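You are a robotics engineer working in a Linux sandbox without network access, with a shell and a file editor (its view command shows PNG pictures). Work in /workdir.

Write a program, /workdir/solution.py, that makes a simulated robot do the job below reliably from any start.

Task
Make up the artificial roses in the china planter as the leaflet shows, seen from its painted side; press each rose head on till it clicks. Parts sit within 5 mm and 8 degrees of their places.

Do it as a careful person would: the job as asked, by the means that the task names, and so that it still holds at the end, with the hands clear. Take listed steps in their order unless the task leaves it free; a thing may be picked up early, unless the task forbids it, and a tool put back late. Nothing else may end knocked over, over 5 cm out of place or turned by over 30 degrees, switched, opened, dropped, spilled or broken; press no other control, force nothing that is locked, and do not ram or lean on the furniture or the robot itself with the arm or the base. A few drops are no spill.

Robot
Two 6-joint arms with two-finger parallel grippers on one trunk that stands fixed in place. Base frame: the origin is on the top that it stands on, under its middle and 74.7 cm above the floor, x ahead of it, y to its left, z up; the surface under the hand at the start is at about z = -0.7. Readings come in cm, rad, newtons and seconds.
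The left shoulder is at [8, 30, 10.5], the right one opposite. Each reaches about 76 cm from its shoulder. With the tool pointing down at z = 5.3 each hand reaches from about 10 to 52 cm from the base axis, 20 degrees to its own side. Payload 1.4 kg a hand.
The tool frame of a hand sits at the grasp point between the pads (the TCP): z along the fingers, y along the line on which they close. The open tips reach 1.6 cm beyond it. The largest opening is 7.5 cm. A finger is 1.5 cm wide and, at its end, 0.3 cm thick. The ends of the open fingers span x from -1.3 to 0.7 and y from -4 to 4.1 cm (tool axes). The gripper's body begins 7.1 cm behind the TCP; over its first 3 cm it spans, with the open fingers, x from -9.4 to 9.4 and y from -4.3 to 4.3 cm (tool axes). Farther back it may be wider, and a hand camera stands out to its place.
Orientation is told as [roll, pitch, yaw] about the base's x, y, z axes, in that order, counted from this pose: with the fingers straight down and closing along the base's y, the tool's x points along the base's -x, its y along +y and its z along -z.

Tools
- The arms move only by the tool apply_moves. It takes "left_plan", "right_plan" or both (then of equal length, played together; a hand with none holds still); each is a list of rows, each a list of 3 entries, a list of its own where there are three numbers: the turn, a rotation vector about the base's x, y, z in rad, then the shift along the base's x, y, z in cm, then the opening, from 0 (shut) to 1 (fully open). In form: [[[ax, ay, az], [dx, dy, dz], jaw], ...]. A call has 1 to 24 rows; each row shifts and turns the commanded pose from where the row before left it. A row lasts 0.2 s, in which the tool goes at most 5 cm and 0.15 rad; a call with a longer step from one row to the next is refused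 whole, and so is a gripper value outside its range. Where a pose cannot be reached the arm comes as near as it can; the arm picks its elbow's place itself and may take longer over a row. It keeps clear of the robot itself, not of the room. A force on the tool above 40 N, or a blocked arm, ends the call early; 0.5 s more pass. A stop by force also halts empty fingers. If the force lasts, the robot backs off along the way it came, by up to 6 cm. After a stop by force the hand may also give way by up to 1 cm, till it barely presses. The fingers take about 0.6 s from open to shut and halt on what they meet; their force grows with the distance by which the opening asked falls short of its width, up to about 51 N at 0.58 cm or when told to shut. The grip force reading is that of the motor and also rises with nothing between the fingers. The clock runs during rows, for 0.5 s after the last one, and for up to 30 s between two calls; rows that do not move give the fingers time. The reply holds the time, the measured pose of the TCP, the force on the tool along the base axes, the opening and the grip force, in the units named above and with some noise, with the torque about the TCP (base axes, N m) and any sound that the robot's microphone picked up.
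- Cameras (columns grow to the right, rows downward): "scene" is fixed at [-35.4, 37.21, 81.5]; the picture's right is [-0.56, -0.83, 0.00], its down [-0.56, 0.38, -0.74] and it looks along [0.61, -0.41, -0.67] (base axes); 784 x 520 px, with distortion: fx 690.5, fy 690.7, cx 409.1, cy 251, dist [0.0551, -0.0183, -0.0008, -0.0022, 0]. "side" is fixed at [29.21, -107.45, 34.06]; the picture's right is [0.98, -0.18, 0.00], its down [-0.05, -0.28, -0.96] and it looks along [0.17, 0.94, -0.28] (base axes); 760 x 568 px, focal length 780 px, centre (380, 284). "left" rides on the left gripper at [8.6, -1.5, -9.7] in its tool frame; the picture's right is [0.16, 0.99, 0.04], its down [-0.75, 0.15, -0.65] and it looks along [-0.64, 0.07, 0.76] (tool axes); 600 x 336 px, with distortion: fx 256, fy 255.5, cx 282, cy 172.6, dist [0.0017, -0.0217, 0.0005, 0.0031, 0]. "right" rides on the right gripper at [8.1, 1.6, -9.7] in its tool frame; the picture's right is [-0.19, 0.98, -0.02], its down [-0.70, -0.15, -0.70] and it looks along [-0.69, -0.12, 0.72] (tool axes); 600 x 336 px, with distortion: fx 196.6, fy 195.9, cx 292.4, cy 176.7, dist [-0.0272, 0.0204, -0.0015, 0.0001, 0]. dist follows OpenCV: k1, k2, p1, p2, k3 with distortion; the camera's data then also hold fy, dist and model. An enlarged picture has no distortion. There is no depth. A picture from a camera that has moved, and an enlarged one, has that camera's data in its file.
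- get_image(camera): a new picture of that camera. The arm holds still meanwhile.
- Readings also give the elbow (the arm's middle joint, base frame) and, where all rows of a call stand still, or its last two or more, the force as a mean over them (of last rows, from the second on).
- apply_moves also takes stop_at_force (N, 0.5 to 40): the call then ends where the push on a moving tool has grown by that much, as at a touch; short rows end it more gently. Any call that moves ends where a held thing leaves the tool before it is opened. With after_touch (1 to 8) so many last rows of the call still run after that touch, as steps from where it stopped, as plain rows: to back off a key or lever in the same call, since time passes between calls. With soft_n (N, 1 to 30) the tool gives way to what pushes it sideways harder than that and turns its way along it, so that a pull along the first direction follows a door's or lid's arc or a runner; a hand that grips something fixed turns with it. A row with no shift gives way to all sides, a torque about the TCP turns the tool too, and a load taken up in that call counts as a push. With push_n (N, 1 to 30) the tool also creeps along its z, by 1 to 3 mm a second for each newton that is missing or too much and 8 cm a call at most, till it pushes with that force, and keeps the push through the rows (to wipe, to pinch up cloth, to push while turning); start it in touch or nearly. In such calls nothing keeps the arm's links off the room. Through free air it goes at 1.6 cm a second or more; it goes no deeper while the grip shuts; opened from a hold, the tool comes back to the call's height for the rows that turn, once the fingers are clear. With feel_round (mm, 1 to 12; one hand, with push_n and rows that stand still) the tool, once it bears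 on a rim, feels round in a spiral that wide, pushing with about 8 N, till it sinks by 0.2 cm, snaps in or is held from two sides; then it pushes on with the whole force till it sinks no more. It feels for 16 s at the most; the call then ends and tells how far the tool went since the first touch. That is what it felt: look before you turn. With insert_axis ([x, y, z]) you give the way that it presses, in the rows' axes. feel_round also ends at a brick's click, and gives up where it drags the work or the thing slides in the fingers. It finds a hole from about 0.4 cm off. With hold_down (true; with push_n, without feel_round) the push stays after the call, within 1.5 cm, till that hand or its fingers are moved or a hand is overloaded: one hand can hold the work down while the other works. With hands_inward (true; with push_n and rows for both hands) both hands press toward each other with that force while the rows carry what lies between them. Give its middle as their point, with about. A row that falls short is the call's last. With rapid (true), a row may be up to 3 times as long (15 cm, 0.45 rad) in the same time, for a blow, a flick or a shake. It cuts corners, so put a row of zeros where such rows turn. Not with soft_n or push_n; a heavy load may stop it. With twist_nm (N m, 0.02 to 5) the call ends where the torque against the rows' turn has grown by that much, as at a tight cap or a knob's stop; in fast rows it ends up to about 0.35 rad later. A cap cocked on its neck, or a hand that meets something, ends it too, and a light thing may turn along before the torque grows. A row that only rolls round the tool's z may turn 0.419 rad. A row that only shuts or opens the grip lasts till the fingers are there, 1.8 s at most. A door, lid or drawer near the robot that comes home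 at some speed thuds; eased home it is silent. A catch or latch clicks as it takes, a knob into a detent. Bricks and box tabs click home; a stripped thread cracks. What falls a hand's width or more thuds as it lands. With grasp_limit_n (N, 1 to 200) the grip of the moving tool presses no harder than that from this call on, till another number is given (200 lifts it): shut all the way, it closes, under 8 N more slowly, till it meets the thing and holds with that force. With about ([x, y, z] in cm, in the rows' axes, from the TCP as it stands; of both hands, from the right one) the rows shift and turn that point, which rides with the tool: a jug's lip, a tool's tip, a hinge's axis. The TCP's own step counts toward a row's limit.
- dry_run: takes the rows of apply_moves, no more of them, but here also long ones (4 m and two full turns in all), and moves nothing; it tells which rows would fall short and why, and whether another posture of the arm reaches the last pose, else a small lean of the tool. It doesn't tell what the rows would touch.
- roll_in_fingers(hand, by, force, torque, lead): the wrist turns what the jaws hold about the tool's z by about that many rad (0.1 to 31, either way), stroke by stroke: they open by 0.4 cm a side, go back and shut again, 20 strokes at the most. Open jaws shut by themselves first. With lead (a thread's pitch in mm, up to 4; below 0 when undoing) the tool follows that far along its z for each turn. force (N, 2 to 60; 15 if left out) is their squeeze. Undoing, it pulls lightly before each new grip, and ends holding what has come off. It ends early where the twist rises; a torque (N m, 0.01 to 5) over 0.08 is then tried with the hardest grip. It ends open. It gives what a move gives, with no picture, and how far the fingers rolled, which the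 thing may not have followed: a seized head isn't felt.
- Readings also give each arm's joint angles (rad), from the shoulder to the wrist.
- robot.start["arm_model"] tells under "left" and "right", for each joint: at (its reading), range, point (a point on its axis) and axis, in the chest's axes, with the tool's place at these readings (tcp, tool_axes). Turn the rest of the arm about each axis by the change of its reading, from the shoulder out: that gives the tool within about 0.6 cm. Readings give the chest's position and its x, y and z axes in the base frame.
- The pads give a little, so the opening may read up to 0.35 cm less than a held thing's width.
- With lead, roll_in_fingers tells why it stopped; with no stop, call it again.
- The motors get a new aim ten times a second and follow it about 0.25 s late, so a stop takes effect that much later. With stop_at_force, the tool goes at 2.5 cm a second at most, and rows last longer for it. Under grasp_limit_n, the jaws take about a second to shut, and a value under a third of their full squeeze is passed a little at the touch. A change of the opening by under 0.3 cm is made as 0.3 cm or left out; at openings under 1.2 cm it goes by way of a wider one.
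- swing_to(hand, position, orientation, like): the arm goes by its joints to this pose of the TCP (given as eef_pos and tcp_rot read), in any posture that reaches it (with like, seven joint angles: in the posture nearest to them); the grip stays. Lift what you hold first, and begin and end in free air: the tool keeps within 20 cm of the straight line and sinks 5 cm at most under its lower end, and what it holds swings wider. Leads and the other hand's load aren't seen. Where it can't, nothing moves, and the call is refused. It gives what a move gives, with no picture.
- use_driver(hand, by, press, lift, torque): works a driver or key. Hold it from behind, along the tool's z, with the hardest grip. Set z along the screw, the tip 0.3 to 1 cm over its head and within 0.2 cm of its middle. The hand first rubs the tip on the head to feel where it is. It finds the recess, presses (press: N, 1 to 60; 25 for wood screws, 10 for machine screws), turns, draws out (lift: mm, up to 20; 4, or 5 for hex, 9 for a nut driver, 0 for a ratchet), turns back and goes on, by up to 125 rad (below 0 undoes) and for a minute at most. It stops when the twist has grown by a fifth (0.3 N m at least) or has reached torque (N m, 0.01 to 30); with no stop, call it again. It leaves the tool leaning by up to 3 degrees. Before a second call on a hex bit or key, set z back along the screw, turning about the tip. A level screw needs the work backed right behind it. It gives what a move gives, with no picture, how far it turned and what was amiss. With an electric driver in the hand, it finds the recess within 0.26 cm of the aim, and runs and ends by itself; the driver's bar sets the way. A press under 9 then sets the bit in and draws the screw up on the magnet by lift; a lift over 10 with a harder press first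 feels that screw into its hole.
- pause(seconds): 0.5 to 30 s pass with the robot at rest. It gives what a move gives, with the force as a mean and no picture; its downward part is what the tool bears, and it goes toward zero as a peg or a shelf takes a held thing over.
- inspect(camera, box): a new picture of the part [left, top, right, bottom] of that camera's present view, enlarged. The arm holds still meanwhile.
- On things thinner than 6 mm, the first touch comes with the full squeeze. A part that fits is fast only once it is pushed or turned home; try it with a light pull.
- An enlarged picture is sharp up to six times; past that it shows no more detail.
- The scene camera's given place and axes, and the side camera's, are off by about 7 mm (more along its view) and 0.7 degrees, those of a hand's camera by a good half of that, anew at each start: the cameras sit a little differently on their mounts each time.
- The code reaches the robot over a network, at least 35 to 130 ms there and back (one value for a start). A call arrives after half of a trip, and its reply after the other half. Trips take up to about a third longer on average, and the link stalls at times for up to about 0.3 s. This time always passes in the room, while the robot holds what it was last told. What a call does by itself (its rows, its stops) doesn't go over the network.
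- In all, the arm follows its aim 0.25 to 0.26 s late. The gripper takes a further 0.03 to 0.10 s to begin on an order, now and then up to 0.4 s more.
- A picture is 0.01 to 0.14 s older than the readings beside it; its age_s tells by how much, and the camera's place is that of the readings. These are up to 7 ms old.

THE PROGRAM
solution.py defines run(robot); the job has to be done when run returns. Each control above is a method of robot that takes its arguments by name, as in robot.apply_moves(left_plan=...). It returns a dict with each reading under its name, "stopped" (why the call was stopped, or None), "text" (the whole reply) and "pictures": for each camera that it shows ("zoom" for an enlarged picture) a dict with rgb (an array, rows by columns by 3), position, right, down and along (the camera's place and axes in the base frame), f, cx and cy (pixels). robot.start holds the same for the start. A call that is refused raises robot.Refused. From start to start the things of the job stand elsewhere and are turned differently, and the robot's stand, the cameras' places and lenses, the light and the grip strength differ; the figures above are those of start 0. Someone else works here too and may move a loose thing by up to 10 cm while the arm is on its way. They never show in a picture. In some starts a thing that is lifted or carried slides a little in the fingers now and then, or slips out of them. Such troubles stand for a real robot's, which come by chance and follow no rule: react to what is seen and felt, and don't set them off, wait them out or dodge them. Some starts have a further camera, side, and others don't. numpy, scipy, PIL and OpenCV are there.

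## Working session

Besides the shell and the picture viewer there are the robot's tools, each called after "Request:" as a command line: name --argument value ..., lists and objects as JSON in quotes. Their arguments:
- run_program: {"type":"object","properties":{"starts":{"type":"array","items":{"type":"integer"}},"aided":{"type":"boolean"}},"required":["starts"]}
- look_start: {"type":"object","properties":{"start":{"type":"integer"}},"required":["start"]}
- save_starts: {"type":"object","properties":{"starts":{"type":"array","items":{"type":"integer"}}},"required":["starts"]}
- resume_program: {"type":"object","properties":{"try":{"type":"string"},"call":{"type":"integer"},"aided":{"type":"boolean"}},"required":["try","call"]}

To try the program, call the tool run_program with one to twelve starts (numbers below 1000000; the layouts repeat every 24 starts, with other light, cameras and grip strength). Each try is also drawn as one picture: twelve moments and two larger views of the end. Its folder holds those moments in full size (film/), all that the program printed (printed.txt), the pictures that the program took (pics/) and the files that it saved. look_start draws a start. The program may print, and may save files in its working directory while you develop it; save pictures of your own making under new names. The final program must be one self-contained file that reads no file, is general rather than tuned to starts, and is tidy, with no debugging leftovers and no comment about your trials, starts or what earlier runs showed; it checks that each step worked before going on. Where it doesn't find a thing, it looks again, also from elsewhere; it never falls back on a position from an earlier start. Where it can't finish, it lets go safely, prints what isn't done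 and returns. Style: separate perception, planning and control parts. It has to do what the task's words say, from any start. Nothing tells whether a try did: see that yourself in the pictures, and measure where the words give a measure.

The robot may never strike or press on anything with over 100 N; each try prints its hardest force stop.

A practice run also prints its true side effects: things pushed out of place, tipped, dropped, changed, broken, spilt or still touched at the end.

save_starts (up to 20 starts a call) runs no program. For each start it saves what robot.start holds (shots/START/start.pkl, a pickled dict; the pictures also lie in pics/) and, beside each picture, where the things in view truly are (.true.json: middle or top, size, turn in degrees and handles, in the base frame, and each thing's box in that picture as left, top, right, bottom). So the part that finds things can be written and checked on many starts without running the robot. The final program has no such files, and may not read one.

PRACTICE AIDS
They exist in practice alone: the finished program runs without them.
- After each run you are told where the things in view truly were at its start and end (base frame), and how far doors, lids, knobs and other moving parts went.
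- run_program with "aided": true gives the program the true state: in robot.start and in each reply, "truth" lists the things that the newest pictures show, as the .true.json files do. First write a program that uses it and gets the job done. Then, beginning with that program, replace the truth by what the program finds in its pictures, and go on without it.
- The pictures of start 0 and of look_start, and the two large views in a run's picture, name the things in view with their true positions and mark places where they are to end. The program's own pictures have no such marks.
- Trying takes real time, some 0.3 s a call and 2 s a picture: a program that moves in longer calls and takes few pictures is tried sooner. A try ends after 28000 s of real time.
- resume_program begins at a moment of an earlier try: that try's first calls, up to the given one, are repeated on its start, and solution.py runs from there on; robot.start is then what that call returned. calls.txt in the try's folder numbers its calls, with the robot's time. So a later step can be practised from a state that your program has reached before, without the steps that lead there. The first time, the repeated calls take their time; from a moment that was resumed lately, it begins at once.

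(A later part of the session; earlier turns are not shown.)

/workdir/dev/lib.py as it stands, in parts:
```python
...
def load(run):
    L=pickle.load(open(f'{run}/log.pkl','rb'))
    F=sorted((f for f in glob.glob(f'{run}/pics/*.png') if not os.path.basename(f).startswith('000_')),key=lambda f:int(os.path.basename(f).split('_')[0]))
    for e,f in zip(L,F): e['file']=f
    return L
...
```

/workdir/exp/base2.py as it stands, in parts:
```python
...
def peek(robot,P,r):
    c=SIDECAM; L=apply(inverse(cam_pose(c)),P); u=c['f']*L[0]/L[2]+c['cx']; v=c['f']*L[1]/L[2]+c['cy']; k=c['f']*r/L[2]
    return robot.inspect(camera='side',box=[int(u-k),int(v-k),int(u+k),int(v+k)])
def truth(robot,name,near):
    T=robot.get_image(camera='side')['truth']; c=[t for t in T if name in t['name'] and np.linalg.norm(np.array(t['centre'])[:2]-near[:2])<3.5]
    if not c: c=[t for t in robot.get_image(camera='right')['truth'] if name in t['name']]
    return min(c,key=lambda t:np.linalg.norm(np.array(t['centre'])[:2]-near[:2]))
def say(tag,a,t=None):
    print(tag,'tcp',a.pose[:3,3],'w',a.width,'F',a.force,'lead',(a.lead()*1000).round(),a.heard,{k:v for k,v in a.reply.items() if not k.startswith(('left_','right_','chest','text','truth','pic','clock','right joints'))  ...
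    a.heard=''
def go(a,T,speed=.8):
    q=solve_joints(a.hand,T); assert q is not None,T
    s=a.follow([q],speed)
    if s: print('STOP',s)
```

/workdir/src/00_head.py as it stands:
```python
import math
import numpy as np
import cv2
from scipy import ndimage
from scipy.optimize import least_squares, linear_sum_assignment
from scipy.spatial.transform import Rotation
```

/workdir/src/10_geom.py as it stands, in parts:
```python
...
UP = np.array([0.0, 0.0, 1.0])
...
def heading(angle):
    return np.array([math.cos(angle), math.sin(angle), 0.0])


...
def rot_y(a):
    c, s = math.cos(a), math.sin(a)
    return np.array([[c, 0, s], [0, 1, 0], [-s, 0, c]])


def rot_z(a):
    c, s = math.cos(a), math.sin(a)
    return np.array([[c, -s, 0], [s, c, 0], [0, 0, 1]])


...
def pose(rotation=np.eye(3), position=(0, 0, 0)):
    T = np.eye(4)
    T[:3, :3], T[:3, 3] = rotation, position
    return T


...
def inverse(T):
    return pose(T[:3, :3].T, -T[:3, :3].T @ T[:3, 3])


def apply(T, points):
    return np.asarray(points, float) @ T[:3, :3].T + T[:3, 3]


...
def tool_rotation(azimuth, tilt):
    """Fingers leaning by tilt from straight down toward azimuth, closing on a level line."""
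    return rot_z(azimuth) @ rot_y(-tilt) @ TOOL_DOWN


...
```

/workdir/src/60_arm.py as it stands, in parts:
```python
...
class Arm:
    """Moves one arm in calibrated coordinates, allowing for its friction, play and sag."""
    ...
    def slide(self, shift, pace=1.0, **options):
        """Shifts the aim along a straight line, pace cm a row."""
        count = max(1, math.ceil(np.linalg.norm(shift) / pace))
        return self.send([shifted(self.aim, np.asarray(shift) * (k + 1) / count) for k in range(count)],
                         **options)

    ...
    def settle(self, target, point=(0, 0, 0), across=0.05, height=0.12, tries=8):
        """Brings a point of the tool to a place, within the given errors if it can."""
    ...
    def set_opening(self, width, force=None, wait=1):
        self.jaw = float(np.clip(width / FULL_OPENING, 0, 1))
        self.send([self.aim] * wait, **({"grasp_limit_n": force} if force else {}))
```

```bash
cd /workdir && cat src/60_arm.py exp/base2.py exp/e7.py dev/build.py dev/lib.py
```

```text
# =============================================================================================
# Control: one arm
# =============================================================================================

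FRICTION_BAND = np.array([5.0, 11.0, 12.0, 12.5, 10.0, 5.5]) / 1000   # a joint trails its aim by this
JOINT_STIFFNESS = np.array([80.0, 80.0, 80.0, 10.0, 10.0, 10.0])      # N m per rad
AIM_NOISE = 0.05
_STEPS = np.linspace(-1, 1, 11)
SEARCH_GRID = np.stack(np.meshgrid(_STEPS, _STEPS, _STEPS), -1).reshape(-1, 3)
NOISE_SAMPLES = AIM_NOISE * np.array([[1, 1, 1], [1, -1, -1], [-1, 1, -1], [-1, -1, 1],
                                      [-1, -1, -1], [-1, 1, 1], [1, -1, 1], [1, 1, -1]])


class Trouble(Exception):
    """A step did not go as planned; the caller looks again and tries anew."""


class Arm:
    """Moves one arm in calibrated coordinates, allowing for its friction, play and sag."""

    def __init__(self, robot, hand):
        self.robot, self.hand = robot, hand
        self.offsets = np.zeros(6)
        self.backlash = np.array([1.9, 0.4, 0.01, 0.3, 0.8, 0.6]) / 1000
        self.play = np.zeros(6)
        self.band = np.array([-FRICTION_BAND, FRICTION_BAND])
        self.jaw = 1.0
        self.read = None
        self.heard = ""
        self.take_reading(robot.start)
        self.aim = forward(hand, self.read)

    def take_reading(self, reply):
        rotation = Rotation.from_euler("xyz", reply[self.hand + "_tcp_rot"]).as_matrix() @ TOOL_DOWN
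        q = solve_joints(self.hand, pose(rotation, reply[self.hand + "_eef_pos"]), -0.09)
        if q is None:
            a, side = reply[self.hand + "_joint angles"], SIDE[self.hand]
            q = np.array([-side * a[0], a[1], a[3], a[4], -side * (a[5] - math.pi / 2), -side * a[6]])
        if self.read is not None:
            self.play = np.clip(self.play + (q - self.read) / self.backlash, -1, 1)
        self.read = q
        self.width = reply[self.hand + "_gripper_width"]
        self.force = np.array(reply[self.hand + "_wrist_force"], float)

    @property
    def joints(self):
        return self.read + self.offsets + sag(self.hand, self.read) - self.backlash * self.play

    @property
    def pose(self):
        return forward(self.hand, self.joints)

    def motor_angles(self, q):
        return q - self.offsets - sag(self.hand, q)

    def send(self, aims, **options):
        """Plays a list of aims for the tool, one row each. Tells why it stopped early, or None."""
        for first in range(0, len(aims), 24):
            rows, aim = [], self.aim
            for T in aims[first:first + 24]:
                turn = np.round(rot_log(T[:3, :3] @ aim[:3, :3].T), 3)
                shift = np.round(T[:3, 3] - aim[:3, 3], 2)
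                aim = pose(rot_exp(turn) @ aim[:3, :3], aim[:3, 3] + shift)
                rows.append([turn.tolist(), shift.tolist(), float(self.jaw)])
            reply = self.robot.apply_moves(**{self.hand + "_plan": rows}, **options)
            self.aim, self.reply = aim, reply
            self.take_reading(reply)
            self.heard += " ".join(str(v) for k, v in reply.items() if "sound" in k or "heard" in k)
            if reply["stopped"] or any("out of reach" in key for key in reply):
                self.aim = forward(self.hand, self.read)
                return str(reply["stopped"] or "out of reach")
        return None

    def follow(self, path, speed=1.0, **options):
        """Runs through joint-space waypoints, easing in and out."""
        start = solve_joints(self.hand, self.aim, -0.09)
        corners = [self.read if start is None else start] + [self.motor_angles(q) for q in path]
        fine = np.vstack([np.linspace(a, b, 3 + int(np.abs(b - a).max() / 0.05))[:-1]
                          for a, b in zip(corners, corners[1:])] + [corners[-1]])
        poses = [forward(self.hand, q) for q in fine]
        effort = [max(np.linalg.norm(B[:3, 3] - A[:3, 3]) / 4.4, np.abs(b - a).max() / 0.2,
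                      np.linalg.norm(B[:3, :3] - A[:3, :3]) / math.sqrt(2) / 0.135, 1e-6)
                  for A, B, a, b in zip(poses, poses[1:], fine, fine[1:])]
        along = np.r_[0, np.cumsum(effort)] / speed
        count = math.ceil(along[-1] + 1.0)
        pace = np.r_[0.5, np.ones(count - 2), 0.5]
        marks = np.cumsum(pace) / pace.sum() * along[-1]
        rows = np.array([np.interp(marks, along, fine[:, j]) for j in range(6)]).T
        self.band += 0.3 * (np.array([-FRICTION_BAND, FRICTION_BAND]) - self.band)
        return self.send([forward(self.hand, np.clip(q, JOINT_LOW + 0.012, JOINT_HIGH - 0.012))
                          for q in rows], **options)

    def slide(self, shift, pace=1.0, **options):
        """Shifts the aim along a straight line, pace cm a row."""
        count = max(1, math.ceil(np.linalg.norm(shift) / pace))
        return self.send([shifted(self.aim, np.asarray(shift) * (k + 1) / count) for k in range(count)],
                         **options)

    def nudge(self, shift, point=(0, 0, 0), weights=(1, 1, 1), pace=0.6):
        """Shifts a point of the tool, picking the aim that gets it there through the joints' friction."""
        links = link_poses(self.hand, self.read)
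        response = jacobian(links, apply(links[-1], point))[:3]
        to_joints = np.linalg.inv(jacobian(links, links[-1][:3, 3]))[:, :3]
        lead, before = self.lead(), self.read
        best = np.array(shift, float)
        for reach in (0.9, 0.25, 0.06):
            tries = best + reach * SEARCH_GRID
            leads = lead + (tries[:, None] + NOISE_SAMPLES) @ to_joints.T
            steps = leads - np.clip(leads, *self.band)
            slack = np.clip(steps, -self.backlash * (1 + self.play), self.backlash * (1 - self.play))
            misses = ((steps - 0 * slack) @ response.T - shift) * weights
            cost = (misses ** 2).sum(2).mean(1) + 1e-5 * ((leads / FRICTION_BAND) ** 2).sum(2).mean(1)
            best = tries[np.argmin(cost)]
        stopped = self.slide(best, pace)
        lead, step = self.lead(), self.read - before
        for row, sign in enumerate((-1, 1)):
            at_edge = ((sign * step > 0.002 + 2 * self.backlash) | (sign * lead > sign * self.band[row]))
            limits = np.sort([sign * 0.1 * FRICTION_BAND, sign * 2.2 * FRICTION_BAND], axis=0)
            self.band[row] = np.clip(self.band[row] + 0.5 * at_edge * (lead - self.band[row]), *limits)
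        return stopped

    def lead(self):
        """How far each joint's aim lies ahead of its reading."""
        q = solve_joints(self.hand, self.aim, -0.09)
        return np.zeros(6) if q is None else q - self.read

    def settle(self, target, point=(0, 0, 0), across=0.05, height=0.12, tries=8):
        """Brings a point of the tool to a place, within the given errors if it can."""
        for attempt in range(tries + 1):
            miss = target - apply(self.pose, point)
            if np.linalg.norm(miss[:2]) < across * (1 + 0.1 * attempt) and abs(miss[2]) < height:
                return True
            if attempt == tries or self.nudge(miss, point, (1, 1, min(1.0, 1.3 * across / height))):
                return False

    def set_opening(self, width, force=None, wait=1):
        self.jaw = float(np.clip(width / FULL_OPENING, 0, 1))
        self.send([self.aim] * wait, **({"grasp_limit_n": force} if force else {}))

import pickle, time
np.set_printoptions(precision=2,suppress=True,linewidth=200)
def cam_pose(p): return pose(np.c_[p['right'],p['down'],p['along']],p['position'])
SIDECAM=dict(position=[29.21,-107.45,34.06],right=[0.9839,-0.1787,0.0],down=[-0.0507,-0.2792,-0.9589],along=[0.1714,0.9435,-0.2838],f=780.3,cx=380,cy=284)
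def peek(robot,P,r):
    c=SIDECAM; L=apply(inverse(cam_pose(c)),P); u=c['f']*L[0]/L[2]+c['cx']; v=c['f']*L[1]/L[2]+c['cy']; k=c['f']*r/L[2]
    return robot.inspect(camera='side',box=[int(u-k),int(v-k),int(u+k),int(v+k)])
def truth(robot,name,near):
    T=robot.get_image(camera='side')['truth']; c=[t for t in T if name in t['name'] and np.linalg.norm(np.array(t['centre'])[:2]-near[:2])<3.5]
    if not c: c=[t for t in robot.get_image(camera='right')['truth'] if name in t['name']]
    return min(c,key=lambda t:np.linalg.norm(np.array(t['centre'])[:2]-near[:2]))
def say(tag,a,t=None):
    print(tag,'tcp',a.pose[:3,3],'w',a.width,'F',a.force,'lead',(a.lead()*1000).round(),a.heard,{k:v for k,v in a.reply.items() if not k.startswith(('left_','right_','chest','text','truth','pic','clock','right joints')) and v},(t['centre'],t['yaw'],t['tilt'],t['foot_top_z']) if t else '')
    a.heard=''
def go(a,T,speed=.8):
    q=solve_joints(a.hand,T); assert q is not None,T
    s=a.follow([q],speed)
    if s: print('STOP',s)
def run(robot):
    l=Arm(robot,'left'); a=Arm(robot,'right'); a.offsets=np.array([3.4,-1.6,10.3,-16.2,3.7,-16.7])/1000
    go(l,pose(tool_rotation(0.2,0.3),[36,40,20]))
    B=np.array([23,-24.7,4.6]); R=tool_rotation(np.radians(-71),0.15)
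    go(a,pose(R,B+UP*8)); a.slide(-UP*7); print(a.settle(B)); a.set_opening(0,25,4); say('grip',a,truth(robot,'block',B))
    a.slide(UP*7.5); say('lift',a,truth(robot,'block',B))
    P=np.array([39.2,-20.8,11.6]); go(a,pose(tool_rotation(np.radians(-81),0.15),P+UP*.5),.4); a.settle(P); t=truth(robot,'block',P); say('over',a,t); peek(robot,P,10)
    a.settle(a.pose[:3,3]+np.r_[(P-t['centre'])[:2],0])
    for i in range(7): a.slide(-UP*1.0,.5); say('down',a)
    a.set_opening(7.5,None,3); say('open',a,truth(robot,'block',P)); peek(robot,P-UP*6,7); a.slide(UP*8)
    ax=heading(np.radians(-81))
    for S,name,k in ((np.array([42.4,5.0,6.3]),'medium',-1),(np.array([41.6,9.1,6.3]),'short',-2)):
        R=tool_rotation(0.5,0.85); back=-heading(.5)*4
        a.jaw=.35; go(a,pose(R,[40,-12,16])); go(a,pose(R,S+back+UP*4)); go(a,pose(R,S+back)); a.slide(-back); a.settle(S); a.set_opening(0,25,4); say('grip',a,truth(robot,name,S))
        a.slide(UP*4.5); t=truth(robot,name,S); say('lift',a,t); a.slide(back+UP*4)
        H=np.r_[(np.array(truth(robot,'block',P)['centre'])+ax*k*4.95)[:2],13.2]
        go(a,pose(tool_rotation(0.3,0.85),H+UP)); a.settle(H); t=truth(robot,name,H); say('over',a,t); a.settle(a.pose[:3,3]+np.r_[(H-t['centre'])[:2],0]); peek(robot,H-UP*6.5,2.5); robot.inspect(camera='right',box=[200,0,340,100])
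        for i in range(9):
            a.slide(-UP*.6,.3); say('down',a)
            if a.force[2]>7: break
        say('in',a,truth(robot,name,H))
        a.set_opening(2.5,None,3); say('open',a,truth(robot,name,H)); a.slide(-heading(.3)*5+UP*2); a.slide(UP*10,2); peek(robot,H-UP*3,8)
import sys
open('/workdir/solution.py','w').write(''.join(open(f).read() for f in sys.argv[1:]))
import sys,pickle,json,glob,os
sys.path.insert(0,'/workdir/dev')
exec(open('/workdir/src/00_head.py').read()); exec(open('/workdir/src/10_geom.py').read()); exec(open('/workdir/exp/base1.py').read())
from mont import mont
def load(run):
    L=pickle.load(open(f'{run}/log.pkl','rb'))
    F=sorted((f for f in glob.glob(f'{run}/pics/*.png') if not os.path.basename(f).startswith('000_')),key=lambda f:int(os.path.basename(f).split('_')[0]))
    for e,f in zip(L,F): e['file']=f
    return L
def Kof(p): return np.array([[p['f'],0,p['cx']],[0,p['f'],p['cy']],[0,0,1]])
```

View /workdir/start0/pics/000_scene.png

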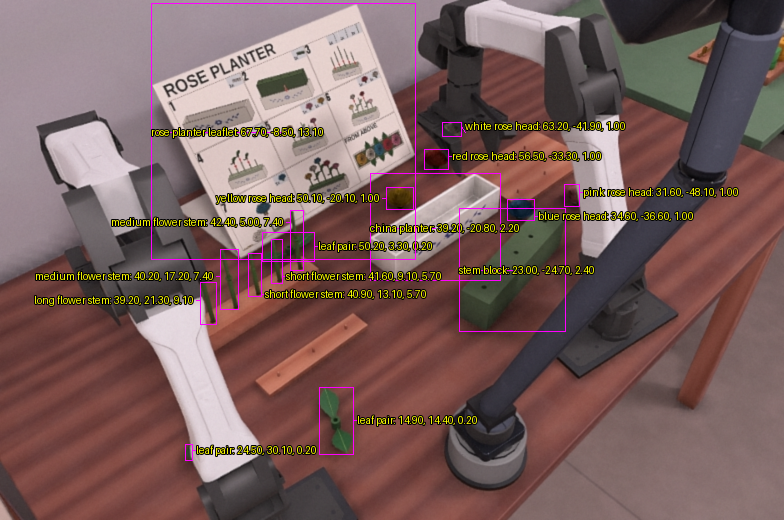

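View /workdir/dev/ref.png

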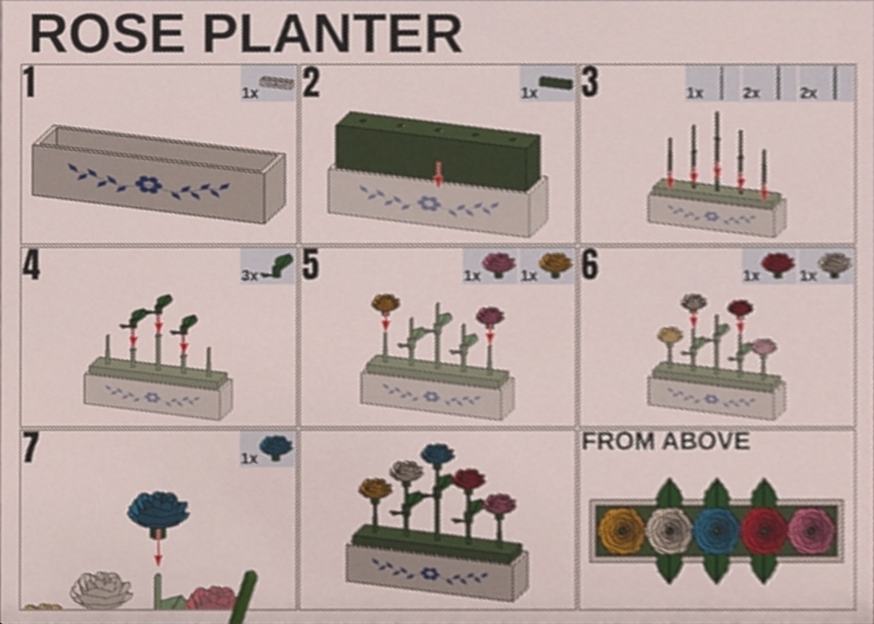

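```bash
cd /workdir && cut -c1-220 runs/013_start0/printed.txt | head -50; head -c 2500 runs/013_start0/calls.txt; ls runs/013_start0
```

```text
True
grip tcp [ 22.82 -24.75   4.3 ] w 5.11 F [0.  0.2 1. ] lead [-1.  6.  3. -9.  7. -1.]  {} ([23.0, -24.8, 2.4], -71.0, 0, [-0.7, 5.4])
lift tcp [ 22.95 -24.75  11.17] w 5.11 F [-0.9 -0.8 -2.7] lead [ -0.  -7. -13.   9.   5.   1.]  {} ([22.9, -24.8, 9.2], -71.0, 1, [6.1, 12.3])
over tcp [ 39.19 -20.8   11.55] w 5.11 F [-0.2  0.4 -0.6] lead [  0.   4.  10. -14.   4.   1.]  {} ([39.2, -20.9, 9.8], -81.0, 0, [6.7, 12.9])
down tcp [ 39.22 -20.68  10.9 ] w 5.11 F [ 0.8 -0.4  0. ] lead [ -2.   1.  15. -17.   4.  -3.]  {} 
down tcp [ 39.21 -20.68   9.82] w 5.11 F [ 0.1 -0.1  0.7] lead [ -2.   1.  11. -14.   4.  -1.]  {} 
down tcp [ 39.25 -20.67   9.11] w 5.11 F [-1.3 -0.2  1.3] lead [ -2.   4.  19. -20.   4.  -1.]  {} 
down tcp [ 39.21 -20.68   8.26] w 5.11 F [-0.2  0.   1.2] lead [ -2.   5.  24. -28.   4.  -2.]  {} 
down tcp [ 39.19 -20.68   7.41] w 5.11 F [ 0.1 -0.7  7.2] lead [ -1.   9.  24. -30.   4.   0.]  {} 
down tcp [ 39.14 -20.69   7.33] w 5.11 F [ 1.9  0.8 13.4] lead [ -1.  26.  41. -54.   3.  -1.]  {} 
down tcp [ 39.15 -20.69   7.26] w 5.11 F [ 2.2 -2.1 17. ] lead [ -3.  43.  57. -77.   4.  -1.]  {} 
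open tcp [ 39.03 -20.7    7.4 ] w 7.49 F [-0.9 -0.5 -0.1] lead [ -2.  46.  58. -84.   5.  -0.]  {} ([39.1, -20.5, 5.7], -81.0, 11, [0.3, 11.2])
grip tcp [42.32  5.    5.93] w 0.72 F [-0.6 -0.3  0.3] lead [-4. 10.  2. -1. -2. -0.]  {} ([42.3, 5.1, 7.4], -80.0, 1, [-0.1, 14.9])
lift tcp [42.32  4.93  8.68] w 0.72 F [ 0.2 -0.2 -2. ] lead [ -2. -17. -16.  20.  -1.   0.]  {} ([42.3, 5.0, 10.1], -80.0, 1, [2.6, 17.6])
over tcp [ 37.69 -14.3   14.43] w 0.72 F [ 0.  15.4  3.6] lead [ -71.   11.   36.  149.  236. -101.]  {} ([37.5, -13.9, 16.1], -71.0, 25, [9.0, 23.3])
down tcp [ 37.58 -14.82  15.7 ] w 0.72 F [ 0.2 14.7  4.9] lead [ -70.   20.   47.  163.  257. -101.]  {} 
down tcp [ 37.58 -14.78  15.33] w 0.72 F [-0.7 14.8  5.1] lead [ -71.   27.   47.  164.  260. -102.]  {} 
down tcp [ 37.56 -14.64  14.82] w 0.72 F [ 0.3 15.8  5.7] lead [ -71.   28.   48.  165.  268. -102.]  {} 
down tcp [ 37.54 -14.58  14.17] w 0.72 F [-0.3 15.9  4.3] lead [ -72.   29.   43.  170.  272. -103.]  {} 
down tcp [ 37.64 -14.48  13.95] w 0.72 F [-1.4 15.4  6.1] lead [ -70.   32.   50.  168.  277. -101.]  {} 
down tcp [ 37.79 -14.5   13.85] w 0.72 F [-2.5 13.1  8. ] lead [ -74.   42.   53.  171.  270. -104.]  {} 
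in tcp [ 37.79 -14.5   13.85] w 0.72 F [-2.5 13.1  8. ] lead [ -74.   42.   53.  171.  270. -104.]  {} ([37.5, -14.0, 15.6], -67.0, 29, [8.7, 22.5])
open tcp [ 38.99 -21.29  10.31] w 2.52 F [0.4 1.1 4.8] lead [ -3.  16.  35.  89.  13. -13.]  {} ([48.0, -18.6, -0.2], -37.0, 89, [-1.1, 0.7])
grip tcp [41.65  9.17  6.38] w 0.58 F [-0.9 -1.5  0.6] lead [ 4.  7. -3.  5. -2.  6.]  {} ([41.6, 9.1, 5.7], -81.0, 0, [-0.1, 11.6])
lift tcp [41.6   9.16  9.3 ] w 0.58 F [ 0.9  0.4 -1. ] lead [  4. -18. -10.   8.   1.   4.]  {} ([41.5, 9.0, 8.6], -80.0, 1, [2.7, 14.4])
over tcp [ 36.97 -13.18  13.99] w 0.61 F [-0.7  6.1  2.7] lead [-28.   2.  27.  73.  87. -56.]  {} ([36.7, -12.7, 13.4], -80.0, 13, [7.6, 19.2])
down tcp [ 36.77 -13.57  14.23] w 0.58 F [ 0.4 11.1  3.6] lead [-44.   4.  29.  95. 144. -67.]  {} 
down tcp [ 36.76 -13.51  13.87] w 0.58 F [0.  9.  2.9] lead [-43.   8.  33.  92. 149. -68.]  {} 
down tcp [ 36.88 -13.46  13.69] w 0.58 F [-1.5  9.   3.4] lead [-42.  13.  39.  92. 152. -67.]  {} 
down tcp [ 37.01 -13.39  13.4 ] w 0.58 F [-2.4  9.3  5. ] lead [-42.  19.  37. 103. 152. -67.]  {} 
down tcp [ 37.09 -13.33  13.14] w 0.58 F [-2.9  9.2  5.1] lead [-42.  26.  37. 108. 154. -68.]  {} 
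down tcp [ 37.26 -13.25  12.81] w 0.58 F [-2.2  8.7  4.4] lead [-43.  28.  40. 115. 153. -68.]  {} 
down tcp [ 37.33 -13.17  12.48] w 0.58 F [-2.8  9.7  5.7] lead [-43.  31.  43. 116. 157. -68.]  {} 
down tcp [ 37.5  -13.07  12.12] w 0.58 F [-2.1  9.4  6.5] lead [-44.  32.  45. 122. 158. -69.]  {} 
down tcp [ 37.61 -12.92  11.65] w 0.58 F [-2.2 10.4  7. ] lead [-43.  31.  44. 133. 163. -67.]  {} 
in tcp [ 37.61 -12.92  11.65] w 0.58 F [-2.2 10.4  7. ] lead [-43.  31.  44. 133. 163. -67.]  {} ([37.5, -12.2, 11.2], -72.0, 21, [5.6, 16.9])
open tcp [ 38.23 -14.27  11.25] w 2.56 F [-0.6  6.6  6.3] lead [-30.  28.  37. 136. 103. -48.] thud {'heard': 'thud'} ([34.4, 1.7, -0.3], -154.0, 90, [-0.8, 0.1])
1 1.8 s apply_moves
2 5.0 s apply_moves
3 7.0 s apply_moves
4 8.2 s apply_moves
5 11.0 s apply_moves
6 11.1 s get_image
7 13.3 s apply_moves
8 13.4 s get_image
9 16.2 s apply_moves
10 17.2 s apply_moves
11 18.0 s apply_moves
12 18.1 s get_image
13 18.2 s inspect
14 19.0 s apply_moves
15 19.8 s apply_moves
16 20.6 s apply_moves
17 21.6 s apply_moves
18 22.6 s apply_moves
19 23.6 s apply_moves
20 24.6 s apply_moves
21 25.7 s apply_moves
22 26.7 s apply_moves
23 27.7 s apply_moves
24 29.5 s apply_moves
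25 29.6 s get_image
26 29.7 s inspect
27 31.9 s apply_moves
28 36.5 s apply_moves
29 38.3 s apply_moves
30 39.5 s apply_moves
31 40.9 s apply_moves
32 41.7 s apply_moves
33 42.7 s apply_moves
34 44.9 s apply_moves
35 45.0 s get_image
36 46.6 s apply_moves
37 46.6 s get_image
38 48.5 s apply_moves
39 48.5 s get_image
40 50.5 s apply_moves
41 52.4 s apply_moves
42 53.4 s apply_moves
43 54.4 s apply_moves
44 55.4 s apply_moves
45 56.4 s apply_moves
46 57.2 s apply_moves
47 58.0 s apply_moves
48 58.8 s apply_moves
49 58.9 s get_image
50 59.9 s apply_moves
51 60.7 s apply_moves
52 61.5 s apply_moves
53 62.3 s apply_moves
54 63.1 s apply_moves
55 63.9 s apply_moves
56 64.7 s apply_moves
57 65.5 s apply_moves
58 65.6 s inspect
59 65.7 s inspect
60 66.7 s apply_moves
61 67.7 s apply_moves
62 68.7 s apply_moves
63 69.6 s apply_moves
64 70.6 s apply_moves
65 71.6 s apply_moves
66 71.7 s get_image
67 73.1 s apply_moves
68 73.2 s get_image
69 73.3 s get_image
70 75.1 s apply_moves
71 76.7 s apply_moves
72 76.8 s inspect
73 78.6 s apply_moves
74 80.6 s apply_moves
75 81.8 s apply_moves
76 83.2 s apply_moves
77 84.2 s apply_moves
78 85.2 s apply_moves
79 86.2 s apply_moves
80 87.2 s apply_moves
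81 89.4 s apply_moves
82 89.5 s get_image
83 91.1 s apply_moves
84 91.2 s get_image
85 93.0 s apply_moves
86 93.1 s get_image
87 95.3 s apply_moves
88 96.3 s apply_moves
89 97.3 s apply_moves
90 98.3 s apply_moves
91 99.3 s apply_moves
92 100.1 s apply_moves
93 100.9 s apply_moves
94 101.7 s apply_moves
95 102.5 s apply_moves
96 102.6 s get_image
97 103.6 s apply_moves
98 104.6 s apply_moves
99 105.4 s apply_moves
100 106.2 s apply_moves
101 107.0 s apply_moves
102 107.8 s apply_moves
103 108.6 s apply_moves
104 109.4 s apply_moves
105 109.5 s inspect
106 109.5 s inspect
107 110.6 s apply_moves
108 111.6 s apply_moves
109 112.5 s apply_moves
110 113.5 s apply_moves
111 114.5 s apply_moves
112 115.5 s apply_moves
113 116.5 s apply_moves
114 117.5 s apply_moves
115 118.5 s apply_moves
1calls.txt
film
film.png
pics
printed.txt
solution.py
```

```bash
cd /workdir && python3 -c "
import json
for t in json.load(open('shots/0/pics/000_scene.true.json')): print(t)
" | head -20; cat dev/match.py dev/fiterr.py | head -150
```

```text
time_s
things
from lib import *
ref=cv2.imread('dev/ref.png',0); PL=np.load('dev/refpose.npy'); sift=cv2.SIFT_create(); kr,dr=sift.detectAndCompute(ref,None)
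pts=cv2.goodFeaturesToTrack(cv2.GaussianBlur(ref,(0,0),2),150,0.03,25,blockSize=15)
def norm(g):
    g=np.log(g.astype(np.float32)+20); g=cv2.GaussianBlur(g,(0,0),1.5)-cv2.GaussianBlur(g,(0,0),8); return g
nr=norm(ref)
def match(im,p):
    E=inverse(cam_pose(p))@PL; H=Kof(p)@np.c_[E[:3,0]/20,E[:3,1]/20,E[:3,3]]
    w=lambda H:cv2.warpPerspective(im,H,ref.shape[::-1],flags=cv2.WARP_INVERSE_MAP|cv2.INTER_CUBIC)
    k,d=sift.detectAndCompute(w(H),None)
    m=[a for a,b in cv2.BFMatcher().knnMatch(dr,d,2) if a.distance<.8*b.distance]
    if len(m)<8: return
    G,inl=cv2.findHomography(np.float32([kr[a.queryIdx].pt for a in m]),np.float32([k[a.trainIdx].pt for a in m]),cv2.RANSAC,4)
    if inl.sum()<10: return
    H=H@G
    for it in range(2):
        n=norm(w(H)); A=[];B=[]
        for x,y in pts[:,0].astype(int):
            r=16;s=6
            if min(x,y)<r+s or x>=874-r-s or y>=624-r-s: continue
            c=cv2.matchTemplate(n[y-r-s:y+r+s+1,x-r-s:x+r+s+1],nr[y-r:y+r+1,x-r:x+r+1],cv2.TM_CCOEFF_NORMED)
            j,i=np.unravel_index(c.argmax(),c.shape)
            if c.max()<.9 or min(i,j)==0 or max(i,j)==2*s: continue
            f=lambda a,b,c:.5*(a-c)/(a-2*b+c)
            A.append([x,y]);B.append([x+i-s+f(*c[j,i-1:i+2]),y+j-s+f(*c[j-1:j+2,i])])
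        if len(A)<15: return
        A=np.float32(A);B=cv2.perspectiveTransform(np.float32(B)[None],H)[0]
        H,inl=cv2.findHomography(A,B,cv2.RANSAC,1.0); inl=inl.ravel()>0
    return np.c_[A[inl]/20,np.zeros(inl.sum())],B[inl].astype(float)
for run in sys.argv[1:]:
    L=load(run)
    for e in L:
        e['m']=match(cv2.imread(e['file'],0),e['pic'])
        if e['m'] is None: continue
        X,U=e['m']; E=inverse(cam_pose(e['pic']))@PL
        _,r,t=cv2.solvePnP(X,U,Kof(e['pic']),None,rot_log(E[:3,:3]).reshape(3,1).copy(),E[:3,3].reshape(3,1).copy(),True)
        e['E']=pose(rot_exp(r.ravel()),t.ravel()); e['rms']=np.std(cv2.projectPoints(X,r,t,Kof(e['pic']),None)[0][:,0]-U)
    pickle.dump(L,open(run+'/m.pkl','wb'))
    print(run,sum(e['m'] is not None for e in L),len(L))
    if run==sys.argv[1]:
      for e in L[:10]+L[31:50]:
        if e['m'] is None: continue
        C=PL@inverse(e['E']); C0=cam_pose(e['pic'])
        print(e['cam'],e['tag'],len(e['m'][0]),round(e['rms'],2),np.round(C[:3,3]-C0[:3,3],2),np.round(np.degrees(rot_log(C[:3,:3]@C0[:3,:3].T)),2))
from lib import *
PL=np.load('dev/refpose.npy')
AX=[2,1,1,1,0,2]
COM=[(1,[0,0,13],1.3),(2,[-1,0,13],1.0),(3,[0,0,4],.45),(4,[0,0,3],.4),(5,[1,0,9],.6)]
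def torque(h,q):
    Ls=link_poses(h,q); t=np.zeros(6)
    for k,c,m in COM:
        P=apply(Ls[k],c)
        for j in range(k+1): t[j]+=np.cross(P-Ls[j][:3,3],[0,0,-9.81*m])@Ls[j][:3,AX[j]]/100
    return t
def prep(run):
    L=[e for e in pickle.load(open(run+'/m.pkl','rb')) if e['cam'] in SIDE and e['m'] is not None]
    prev=None
    for e in L:
        h=e['cam']; T=read_pose(e['r'],h); e['q']=solve_joints(h,T,-.1); e['mount']=inverse(T)@cam_pose(e['pic']); e['tq']=torque(h,e['q'])
        if e['tag'].startswith('back'):
            e['dir']=prev['dir'].copy(); e['dir'][int(e['tag'][4])]=-int(e['tag'][5:])
        else: e['dir']=np.sign(e['q']-prev['q']) if prev and prev['cam']==h else np.zeros(6)
        prev=e
        X,U=e['m']; K=Kof(e['pic']); f=lambda d:(lambda P:(P[:,:2]/P[:,2:]).ravel())(apply(small_pose(d)@e['E'],X)@K.T)
        J=np.array([(f(d*1e-5)-f(d*0))/1e-5 for d in np.eye(6)]).T
        cov=np.linalg.inv(J.T@J)*.3**2+np.diag([2e-4]*3+[.01]*3)**2
        e['W']=np.linalg.cholesky(np.linalg.inv(cov)).T
    return L
def fit(L,terms,show=False):
    names={'off':(6,.05),'he':(6,np.r_[[.008]*3,[.4]*3]),'comp':(6,.02),'bl':(6,.005),'gs':(6,.01),'sc':(6,.03),'q2':(6,.02),'geo':(42,np.tile(np.r_[[.01]*3,[.1]*3],7)),'base':(6,np.r_[[.01]*3,[.3]*3]),'tool':(6,np.r_[[.05]*3,[.5]*3])}
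    idx={};n=7;sig=[np.r_[[.03]*3,[2.]*3,.002]]
    for h in SIDE:
        for t in terms: idx[h,t]=slice(n,n+names[t][0]); n+=names[t][0]; sig.append(np.ones(names[t][0])*names[t][1])
    sig=np.concatenate(sig)
    def cam(x,e):
        h=e['cam']; g=lambda t:x[idx[h,t]] if (h,t) in idx else np.zeros(names[t][0])
        q=e['q']+g('off')+g('comp')*e['tq']-g('bl')*e['dir']+g('gs')*np.tanh(e['tq']/.03)+g('sc')*(e['q']-[0,0,1.5,0,0,0])+g('q2')*(e['q']-[0,0,1.5,0,0,0])**2
        if 'geo' in terms:
            Ls=link_poses(h,q); G=g('geo').reshape(7,6); T=pose(position=arm_foot(h)); P=T
            for k in range(7): T=T@small_pose(G[k])@inverse(P)@Ls[k]; P=Ls[k]
        else: T=forward(h,q)
        F=pose(position=arm_foot(h))
        return F@small_pose(g('base'))@inverse(F)@T@small_pose(g('tool'))@e['mount']@small_pose(g('he'))
    def err(x,e):
        E=e['E'].copy(); E[:3,3]*=1+x[6]
        D=inverse(cam(x,e))@PL@small_pose(x[:6])@inverse(E); return np.r_[cv2.Rodrigues(D[:3,:3])[0].ravel(),D[:3,3]]
    res=lambda x:np.concatenate([e['W']@err(x,e) for e in L]+[x/sig])
    x=np.zeros(n)
    for it in range(3):
        r=res(x); J=np.array([(res(x+d*1e-6)-r)/1e-6 for d in np.eye(n)]).T if it<2 else J; x=x-np.linalg.lstsq(J,r,rcond=None)[0]
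    Er=np.array([err(x,e) for e in L])
    print(terms,'chi',round(np.sqrt(np.mean(res(x)**2)),2),'deg',np.degrees(Er[:,:3].std(0)),'cm',Er[:,3:].std(0))
    if show:
        print('leaf',x[6],(PL@small_pose(x[:6]))[:3].ravel())
        for k,s in idx.items():
            if k[1]!='geo': print(k,np.round(x[s]*1000,1))
if __name__=='__main__':
  for i,run in enumerate(sys.argv[1:]):
    L=prep(run)
    if i==0:
        for t in(['off','he'],['off','he','comp'],['off','he','comp','bl','gs'],['off','he','comp','bl','gs','sc'],['off','he','comp','bl','gs','geo'],['off','he','comp','bl','gs','geo','sc','q2']): fit(L,t)
    fit(L,['off','he','comp','bl','gs'],True)
```

```bash
cd /workdir && cat > exp/e8.py <<'EOF'
def run(robot):
    l=Arm(robot,'left'); a=Arm(robot,'right'); a.offsets=np.array([3.4,-1.6,10.3,-16.2,3.7,-16.7])/1000
    go(l,pose(tool_rotation(0.2,0.3),[36,40,20]))
    B=np.array([23,-24.7,5.2]); R=tool_rotation(np.radians(-71),0.25)
    go(a,pose(R,B+UP*8)); a.slide(-UP*7); a.settle(B); a.set_opening(0,30,4); say('grip',a,truth(robot,'block',B))
    G=inverse(a.pose)@pose(rot_z(np.radians(-71)),truth(robot,'block',B)['centre'])
    a.slide(UP*10)
    ax=heading(np.radians(-81)); P=np.array([39.2,-20.8,5.0]); corner=np.array([12.55,0,-3.05])
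    def T(tilt,back,z):
        Rb=rot_z(np.radians(-81))@rot_y(tilt); return pose(Rb,P+ax*(12.55-back)+UP*z-Rb@corner)@inverse(G)
    pt=apply(G,corner)
    go(a,T(.12,.7,1.5),.4); a.settle(apply(T(.12,.7,.5),pt),pt); say('over',a,truth(robot,'block',P)); peek(robot,P,14)
    for i in range(3): a.slide(-UP*.5,.3); say('down',a)
    a.settle(apply(T(.12,.2,-1.0),pt),pt,.1,.2,2); say('end',a,truth(robot,'block',P))
    for t in (.08,.04,0,-.0):
        go(a,T(t,t*1.5,-1.3-(.12-t)*6),.3); say('level',a,truth(robot,'block',P))
    peek(robot,P,14)
    for i in range(6):
        a.slide(-UP*.8,.4); say('down',a)
        if a.force[2]>6: break
    a.set_opening(7.5,None,3); say('open',a,truth(robot,'block',P)); print(truth(robot,'china',P)); peek(robot,P,7); a.slide(UP*10)
    robot.inspect(camera='right',box=[200,0,400,140])
    for S,name,k in ((np.array([42.4,5.0,6.3]),'medium',-1),(np.array([41.6,9.1,6.3]),'short',-2)):
        R=tool_rotation(0.5,0.85); back=-heading(.5)*4
        a.jaw=.35; go(a,pose(R,[40,-12,18])); go(a,pose(R,S+back+UP*6)); go(a,pose(R,S+back)); a.slide(-back); a.settle(S); a.set_opening(0,25,4); say('grip',a,truth(robot,name,S))
        a.slide(UP*6); t=truth(robot,name,S); say('lift',a,t); a.slide(back+UP*4)
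        b=truth(robot,'block',P); H=np.r_[(np.array(b['centre'])+heading(np.radians(b['yaw']))*k*4.95)[:2],13.2]
        go(a,pose(tool_rotation(0.3,0.85),H+UP*2+back)); go(a,pose(tool_rotation(0.3,0.85),H+UP)); a.settle(H); t=truth(robot,name,H); say('over',a,t); a.settle(a.pose[:3,3]+np.r_[(H-t['centre'])[:2],0]); peek(robot,H-UP*6.5,2.5); robot.inspect(camera='right',box=[200,0,340,100])
        for i in range(10):
            a.slide(-UP*.6,.3); say('down',a)
            if a.force[2]>8: break
        say('in',a,truth(robot,name,H))
        a.set_opening(2.5,None,3); say('open',a,truth(robot,name,H)); a.slide(-heading(.3)*6+UP*4); a.slide(UP*10,2); peek(robot,H-UP*3,8)
EOF
python3 dev/build.py src/00_head.py src/10_geom.py src/60_arm.py exp/base2.py exp/e8.py
```

```text
(no output)
```

Request:
run_program --starts '[0]' --aided true

```text
start 0: the program ran to its end; ended at 144 s after 150 calls; force stops 0; side effects: none; picture: runs/014_start0/film.png
truly, at the start (base frame, cm): china planter middle [39.2, -20.8, 2.2], turned -81.0 degrees; stem block middle [23.0, -24.7, 2.4], turned -71.0 degrees; short flower stem middle [40.9, 13.1, 5.7], turned -80.0 degrees; medium flower stem middle [42.4, 5.0, 7.4], turned -80.0 degrees; leaf pair middle [50.2, 3.3, 0.2], turned -171.0 degrees; long flower stem middle [39.2, 21.3, 9.1], turned -80.0 degrees; leaf pair middle [14.9, 14.4, 0.2], turned 76.0 degrees; medium flower stem middle [40.2, 17.2, 7.4], turned -80.0 degrees; leaf pair middle [24.5, 30.1, 0.2], turned -115.0 degrees; short flower stem middle [41.6, 9.1, 5.7], turned -80.0 degrees; yellow rose head middle [50.1, -20.1, 1.0], turned 112.0 degrees; white rose head middle [63.2, -41.9, 1.0], turned 136.0 degrees; blue rose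 head middle [34.6, -36.6, 1.0], turned 9.0 degrees; red rose head middle [56.5, -33.3, 1.0], turned 170.0 degrees; pink rose head middle [31.6, -48.1, 1.0], turned -133.0 degrees; rose planter leaflet middle [67.7, -8.5, 13.1], turned -79.0 degrees
truly, at the end (base frame, cm): china planter middle [39.2, -20.8, 2.2], turned -81.0 degrees; stem block middle [23.4, -26.9, 1.9], turned -94.0 degrees; short flower stem middle [40.9, 13.1, 5.7], turned -80.0 degrees; medium flower stem middle [45.6, -22.9, -0.2], turned -178.0 degrees; leaf pair middle [50.2, 3.3, 0.2], turned -171.0 degrees; long flower stem middle [39.2, 21.3, 9.1], turned -80.0 degrees; leaf pair middle [14.9, 14.4, 0.2], turned 76.0 degrees; medium flower stem middle [40.2, 17.2, 7.4], turned -80.0 degrees; leaf pair middle [24.5, 30.1, 0.2], turned -115.0 degrees; short flower stem middle [31.0, -16.9, 5.1], turned -101.0 degrees; yellow rose head middle [50.1, -20.1, 1.0], turned 112.0 degrees; white rose head middle [63.2, -41.9, 1.0], turned 136.0 degrees; blue rose head middle [36.3, -36.9, 1.0], turned -7.0 degrees; red rose head middle [56.5, -33.3, 1.0], turned 170.0 degrees; pink rose head middle [31.6, -48.1, 1.0], turned -133.0 degrees
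 42. -17.  -6.]  {} 
down tcp [ 39.71 -15.73  11.09] w 0.76 F [ 0.7 -0.2  1.1] lead [ -9.   8.  20.  46. -17.  -5.]  {} 
down tcp [ 39.82 -15.68  10.89] w 0.76 F [-0.5  0.6  4.3] lead [ -7.  14.  25.  45. -16.  -5.]  {} 
down tcp [ 40.09 -15.6   10.82] w 0.76 F [0.6 0.2 5.3] lead [ -7.  20.  29.  55. -20.  -5.]  {} 
down tcp [ 40.43 -15.51  10.75] w 0.76 F [ 0.1 -0.3  6.3] lead [ -7.  25.  32.  69. -24.  -5.]  {} 
down tcp [ 40.78 -15.46  10.64] w 0.76 F [-0.3 -0.9  6.5] lead [ -7.  29.  33.  87. -30.  -5.]  {} 
in tcp [ 40.78 -15.46  10.64] w 0.76 F [-0.3 -0.9  6.5] lead [ -7.  29.  33.  87. -30.  -5.]  {} ([41.2, -15.4, 12.2], -90.0, 23, [5.0, 19.4])
open tcp [ 40.79 -15.49  10.62] w 2.56 F [0.4 0.3 5.5] lead [ -7.  29.  31.  90. -30.   2.]  {} ([45.6, -22.9, -0.2], -178.0, 89, [-1.1, 0.7])
grip tcp [41.55  9.05  6.17] w 0.58 F [-0.2 -0.5  0.6] lead [ -7.   9. -17.  10. -17.  -1.]  {} ([41.6, 9.1, 5.7], -81.0, 1, [-0.1, 11.6])
lift tcp [41.64  9.25 10.69] w 0.58 F [-1.4 -1.  -2.3] lead [ -6. -20. -15.   8. -12.   1.]  {} ([41.7, 9.2, 10.2], -80.0, 2, [4.4, 16.1])
over tcp [ 24.03 -16.97  13.11] w 0.58 F [1.  0.2 0.5] lead [-16. -10.  -6.  -5. -23.  -9.]  {} ([23.9, -16.9, 12.5], -92.0, 1, [6.7, 18.4])
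down tcp [ 24.23 -16.99  13.03] w 0.58 F [0.2 0.3 0.3] lead [-19. -10.   8. -15. -24. -10.]  {} 
down tcp [ 24.2  -17.06  12.47] w 0.58 F [-0.9  0.9  1. ] lead [-17.  -9.  10. -21. -26. -11.]  {} 
down tcp [ 24.24 -16.99  11.87] w 0.58 F [0.6 2.2 1.8] lead [-16.  -9.   8. -14. -24. -10.]  {} 
down tcp [ 24.17 -17.1   11.18] w 0.58 F [-0.5  1.2  1.4] lead [-13.  -5.   4. -16. -22.  -8.]  {} 
down tcp [ 24.35 -16.9   10.84] w 0.58 F [0.7 1.3 2.1] lead [-18.  -8.   9.  -6. -26. -10.]  {} 
down tcp [ 24.58 -16.64  10.8 ] w 0.58 F [-0.5  0.   4. ] lead [-16.  -3.  18.   4. -25. -10.]  {} 
down tcp [ 24.82 -16.39  10.79] w 0.58 F [-0.9  0.7  3.6] lead [-15.   0.  28.  13. -25.  -3.]  {} 
down tcp [ 25.15 -16.16  10.72] w 0.58 F [-1.1  0.   6.2] lead [-12.   5.  32.  30. -27.   0.]  {} 
down tcp [ 25.51 -16.    10.54] w 0.58 F [-0.9 -1.4  7.8] lead [-15.   6.  35.  49. -38.   1.]  {} 
down tcp [ 25.85 -15.87  10.48] w 0.58 F [-1.4 -0.2  8.6] lead [-15.   9.  40.  63. -49.   1.]  {} 
in tcp [ 25.85 -15.87  10.48] w 0.58 F [-1.4 -0.2  8.6] lead [-15.   9.  40.  63. -49.   1.]  {} ([25.7, -15.7, 10.3], -90.0, 4, [4.4, 16.1])
open tcp [ 24.82 -16.6    8.57] w 2.48 F [ 0.  -0.4  0.5] lead [-14.  -1.  14.  19. -28.   2.]  {} ([31.0, -16.9, 5.1], -101.0, 87, [4.4, 5.8])
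```

```bash
cd /workdir && cut -c1-200 runs/014_start0/printed.txt | head -8
```

```text
grip tcp [ 23.   -24.72   5.37] w 5.11 F [-0.2  0.5 -0.2] lead [-4. -3. -9.  9.  6.  2.]  {} ([23.1, -24.7, 2.4], -71.0, 0, [-0.7, 5.4])
over tcp [ 39.02 -20.88  12.82] w 5.11 F [ 0.2  0.3 -0.5] lead [  5.   0.  -0.   4. -14.  11.]  {} ([38.9, -20.6, 10.0], -80.0, 6, [5.7, 14.4])
down tcp [ 38.86 -20.9   12.51] w 5.11 F [0.7 0.4 0. ] lead [  4.  -3.  10. -12. -13.   9.]  {} 
down tcp [ 38.87 -20.85  12.09] w 5.11 F [1.  0.1 1.2] lead [  3.  -4.  15. -16. -13.   8.]  {} 
down tcp [ 38.78 -20.79  11.35] w 5.11 F [1.7 0.6 2.4] lead [  1.  -2.   4.  -8. -13.   8.]  {} 
end tcp [ 39.14 -21.25  11.36] w 5.11 F [1.9 0.4 0.6] lead [ -8.   4.   3. -11. -13.  -6.]  {} ([39.1, -21.1, 8.6], -81.0, 2, [5.0, 12.1])
level tcp [ 39.12 -21.41  10.88] w 5.11 F [2.5 0.3 4.2] lead [  6.   5.  10. -12.   4.  11.]  {} ([39.1, -21.4, 8.1], -81.0, 0, [5.0, 11.2])
level tcp [ 39.09 -21.36  10.84] w 5.11 F [ 1.7 -1.8  8.7] lead [ 14.  14.  26. -29.  10.  16.]  {} ([39.1, -21.4, 8.1], -81.0, 0, [5.0, 11.2])
```

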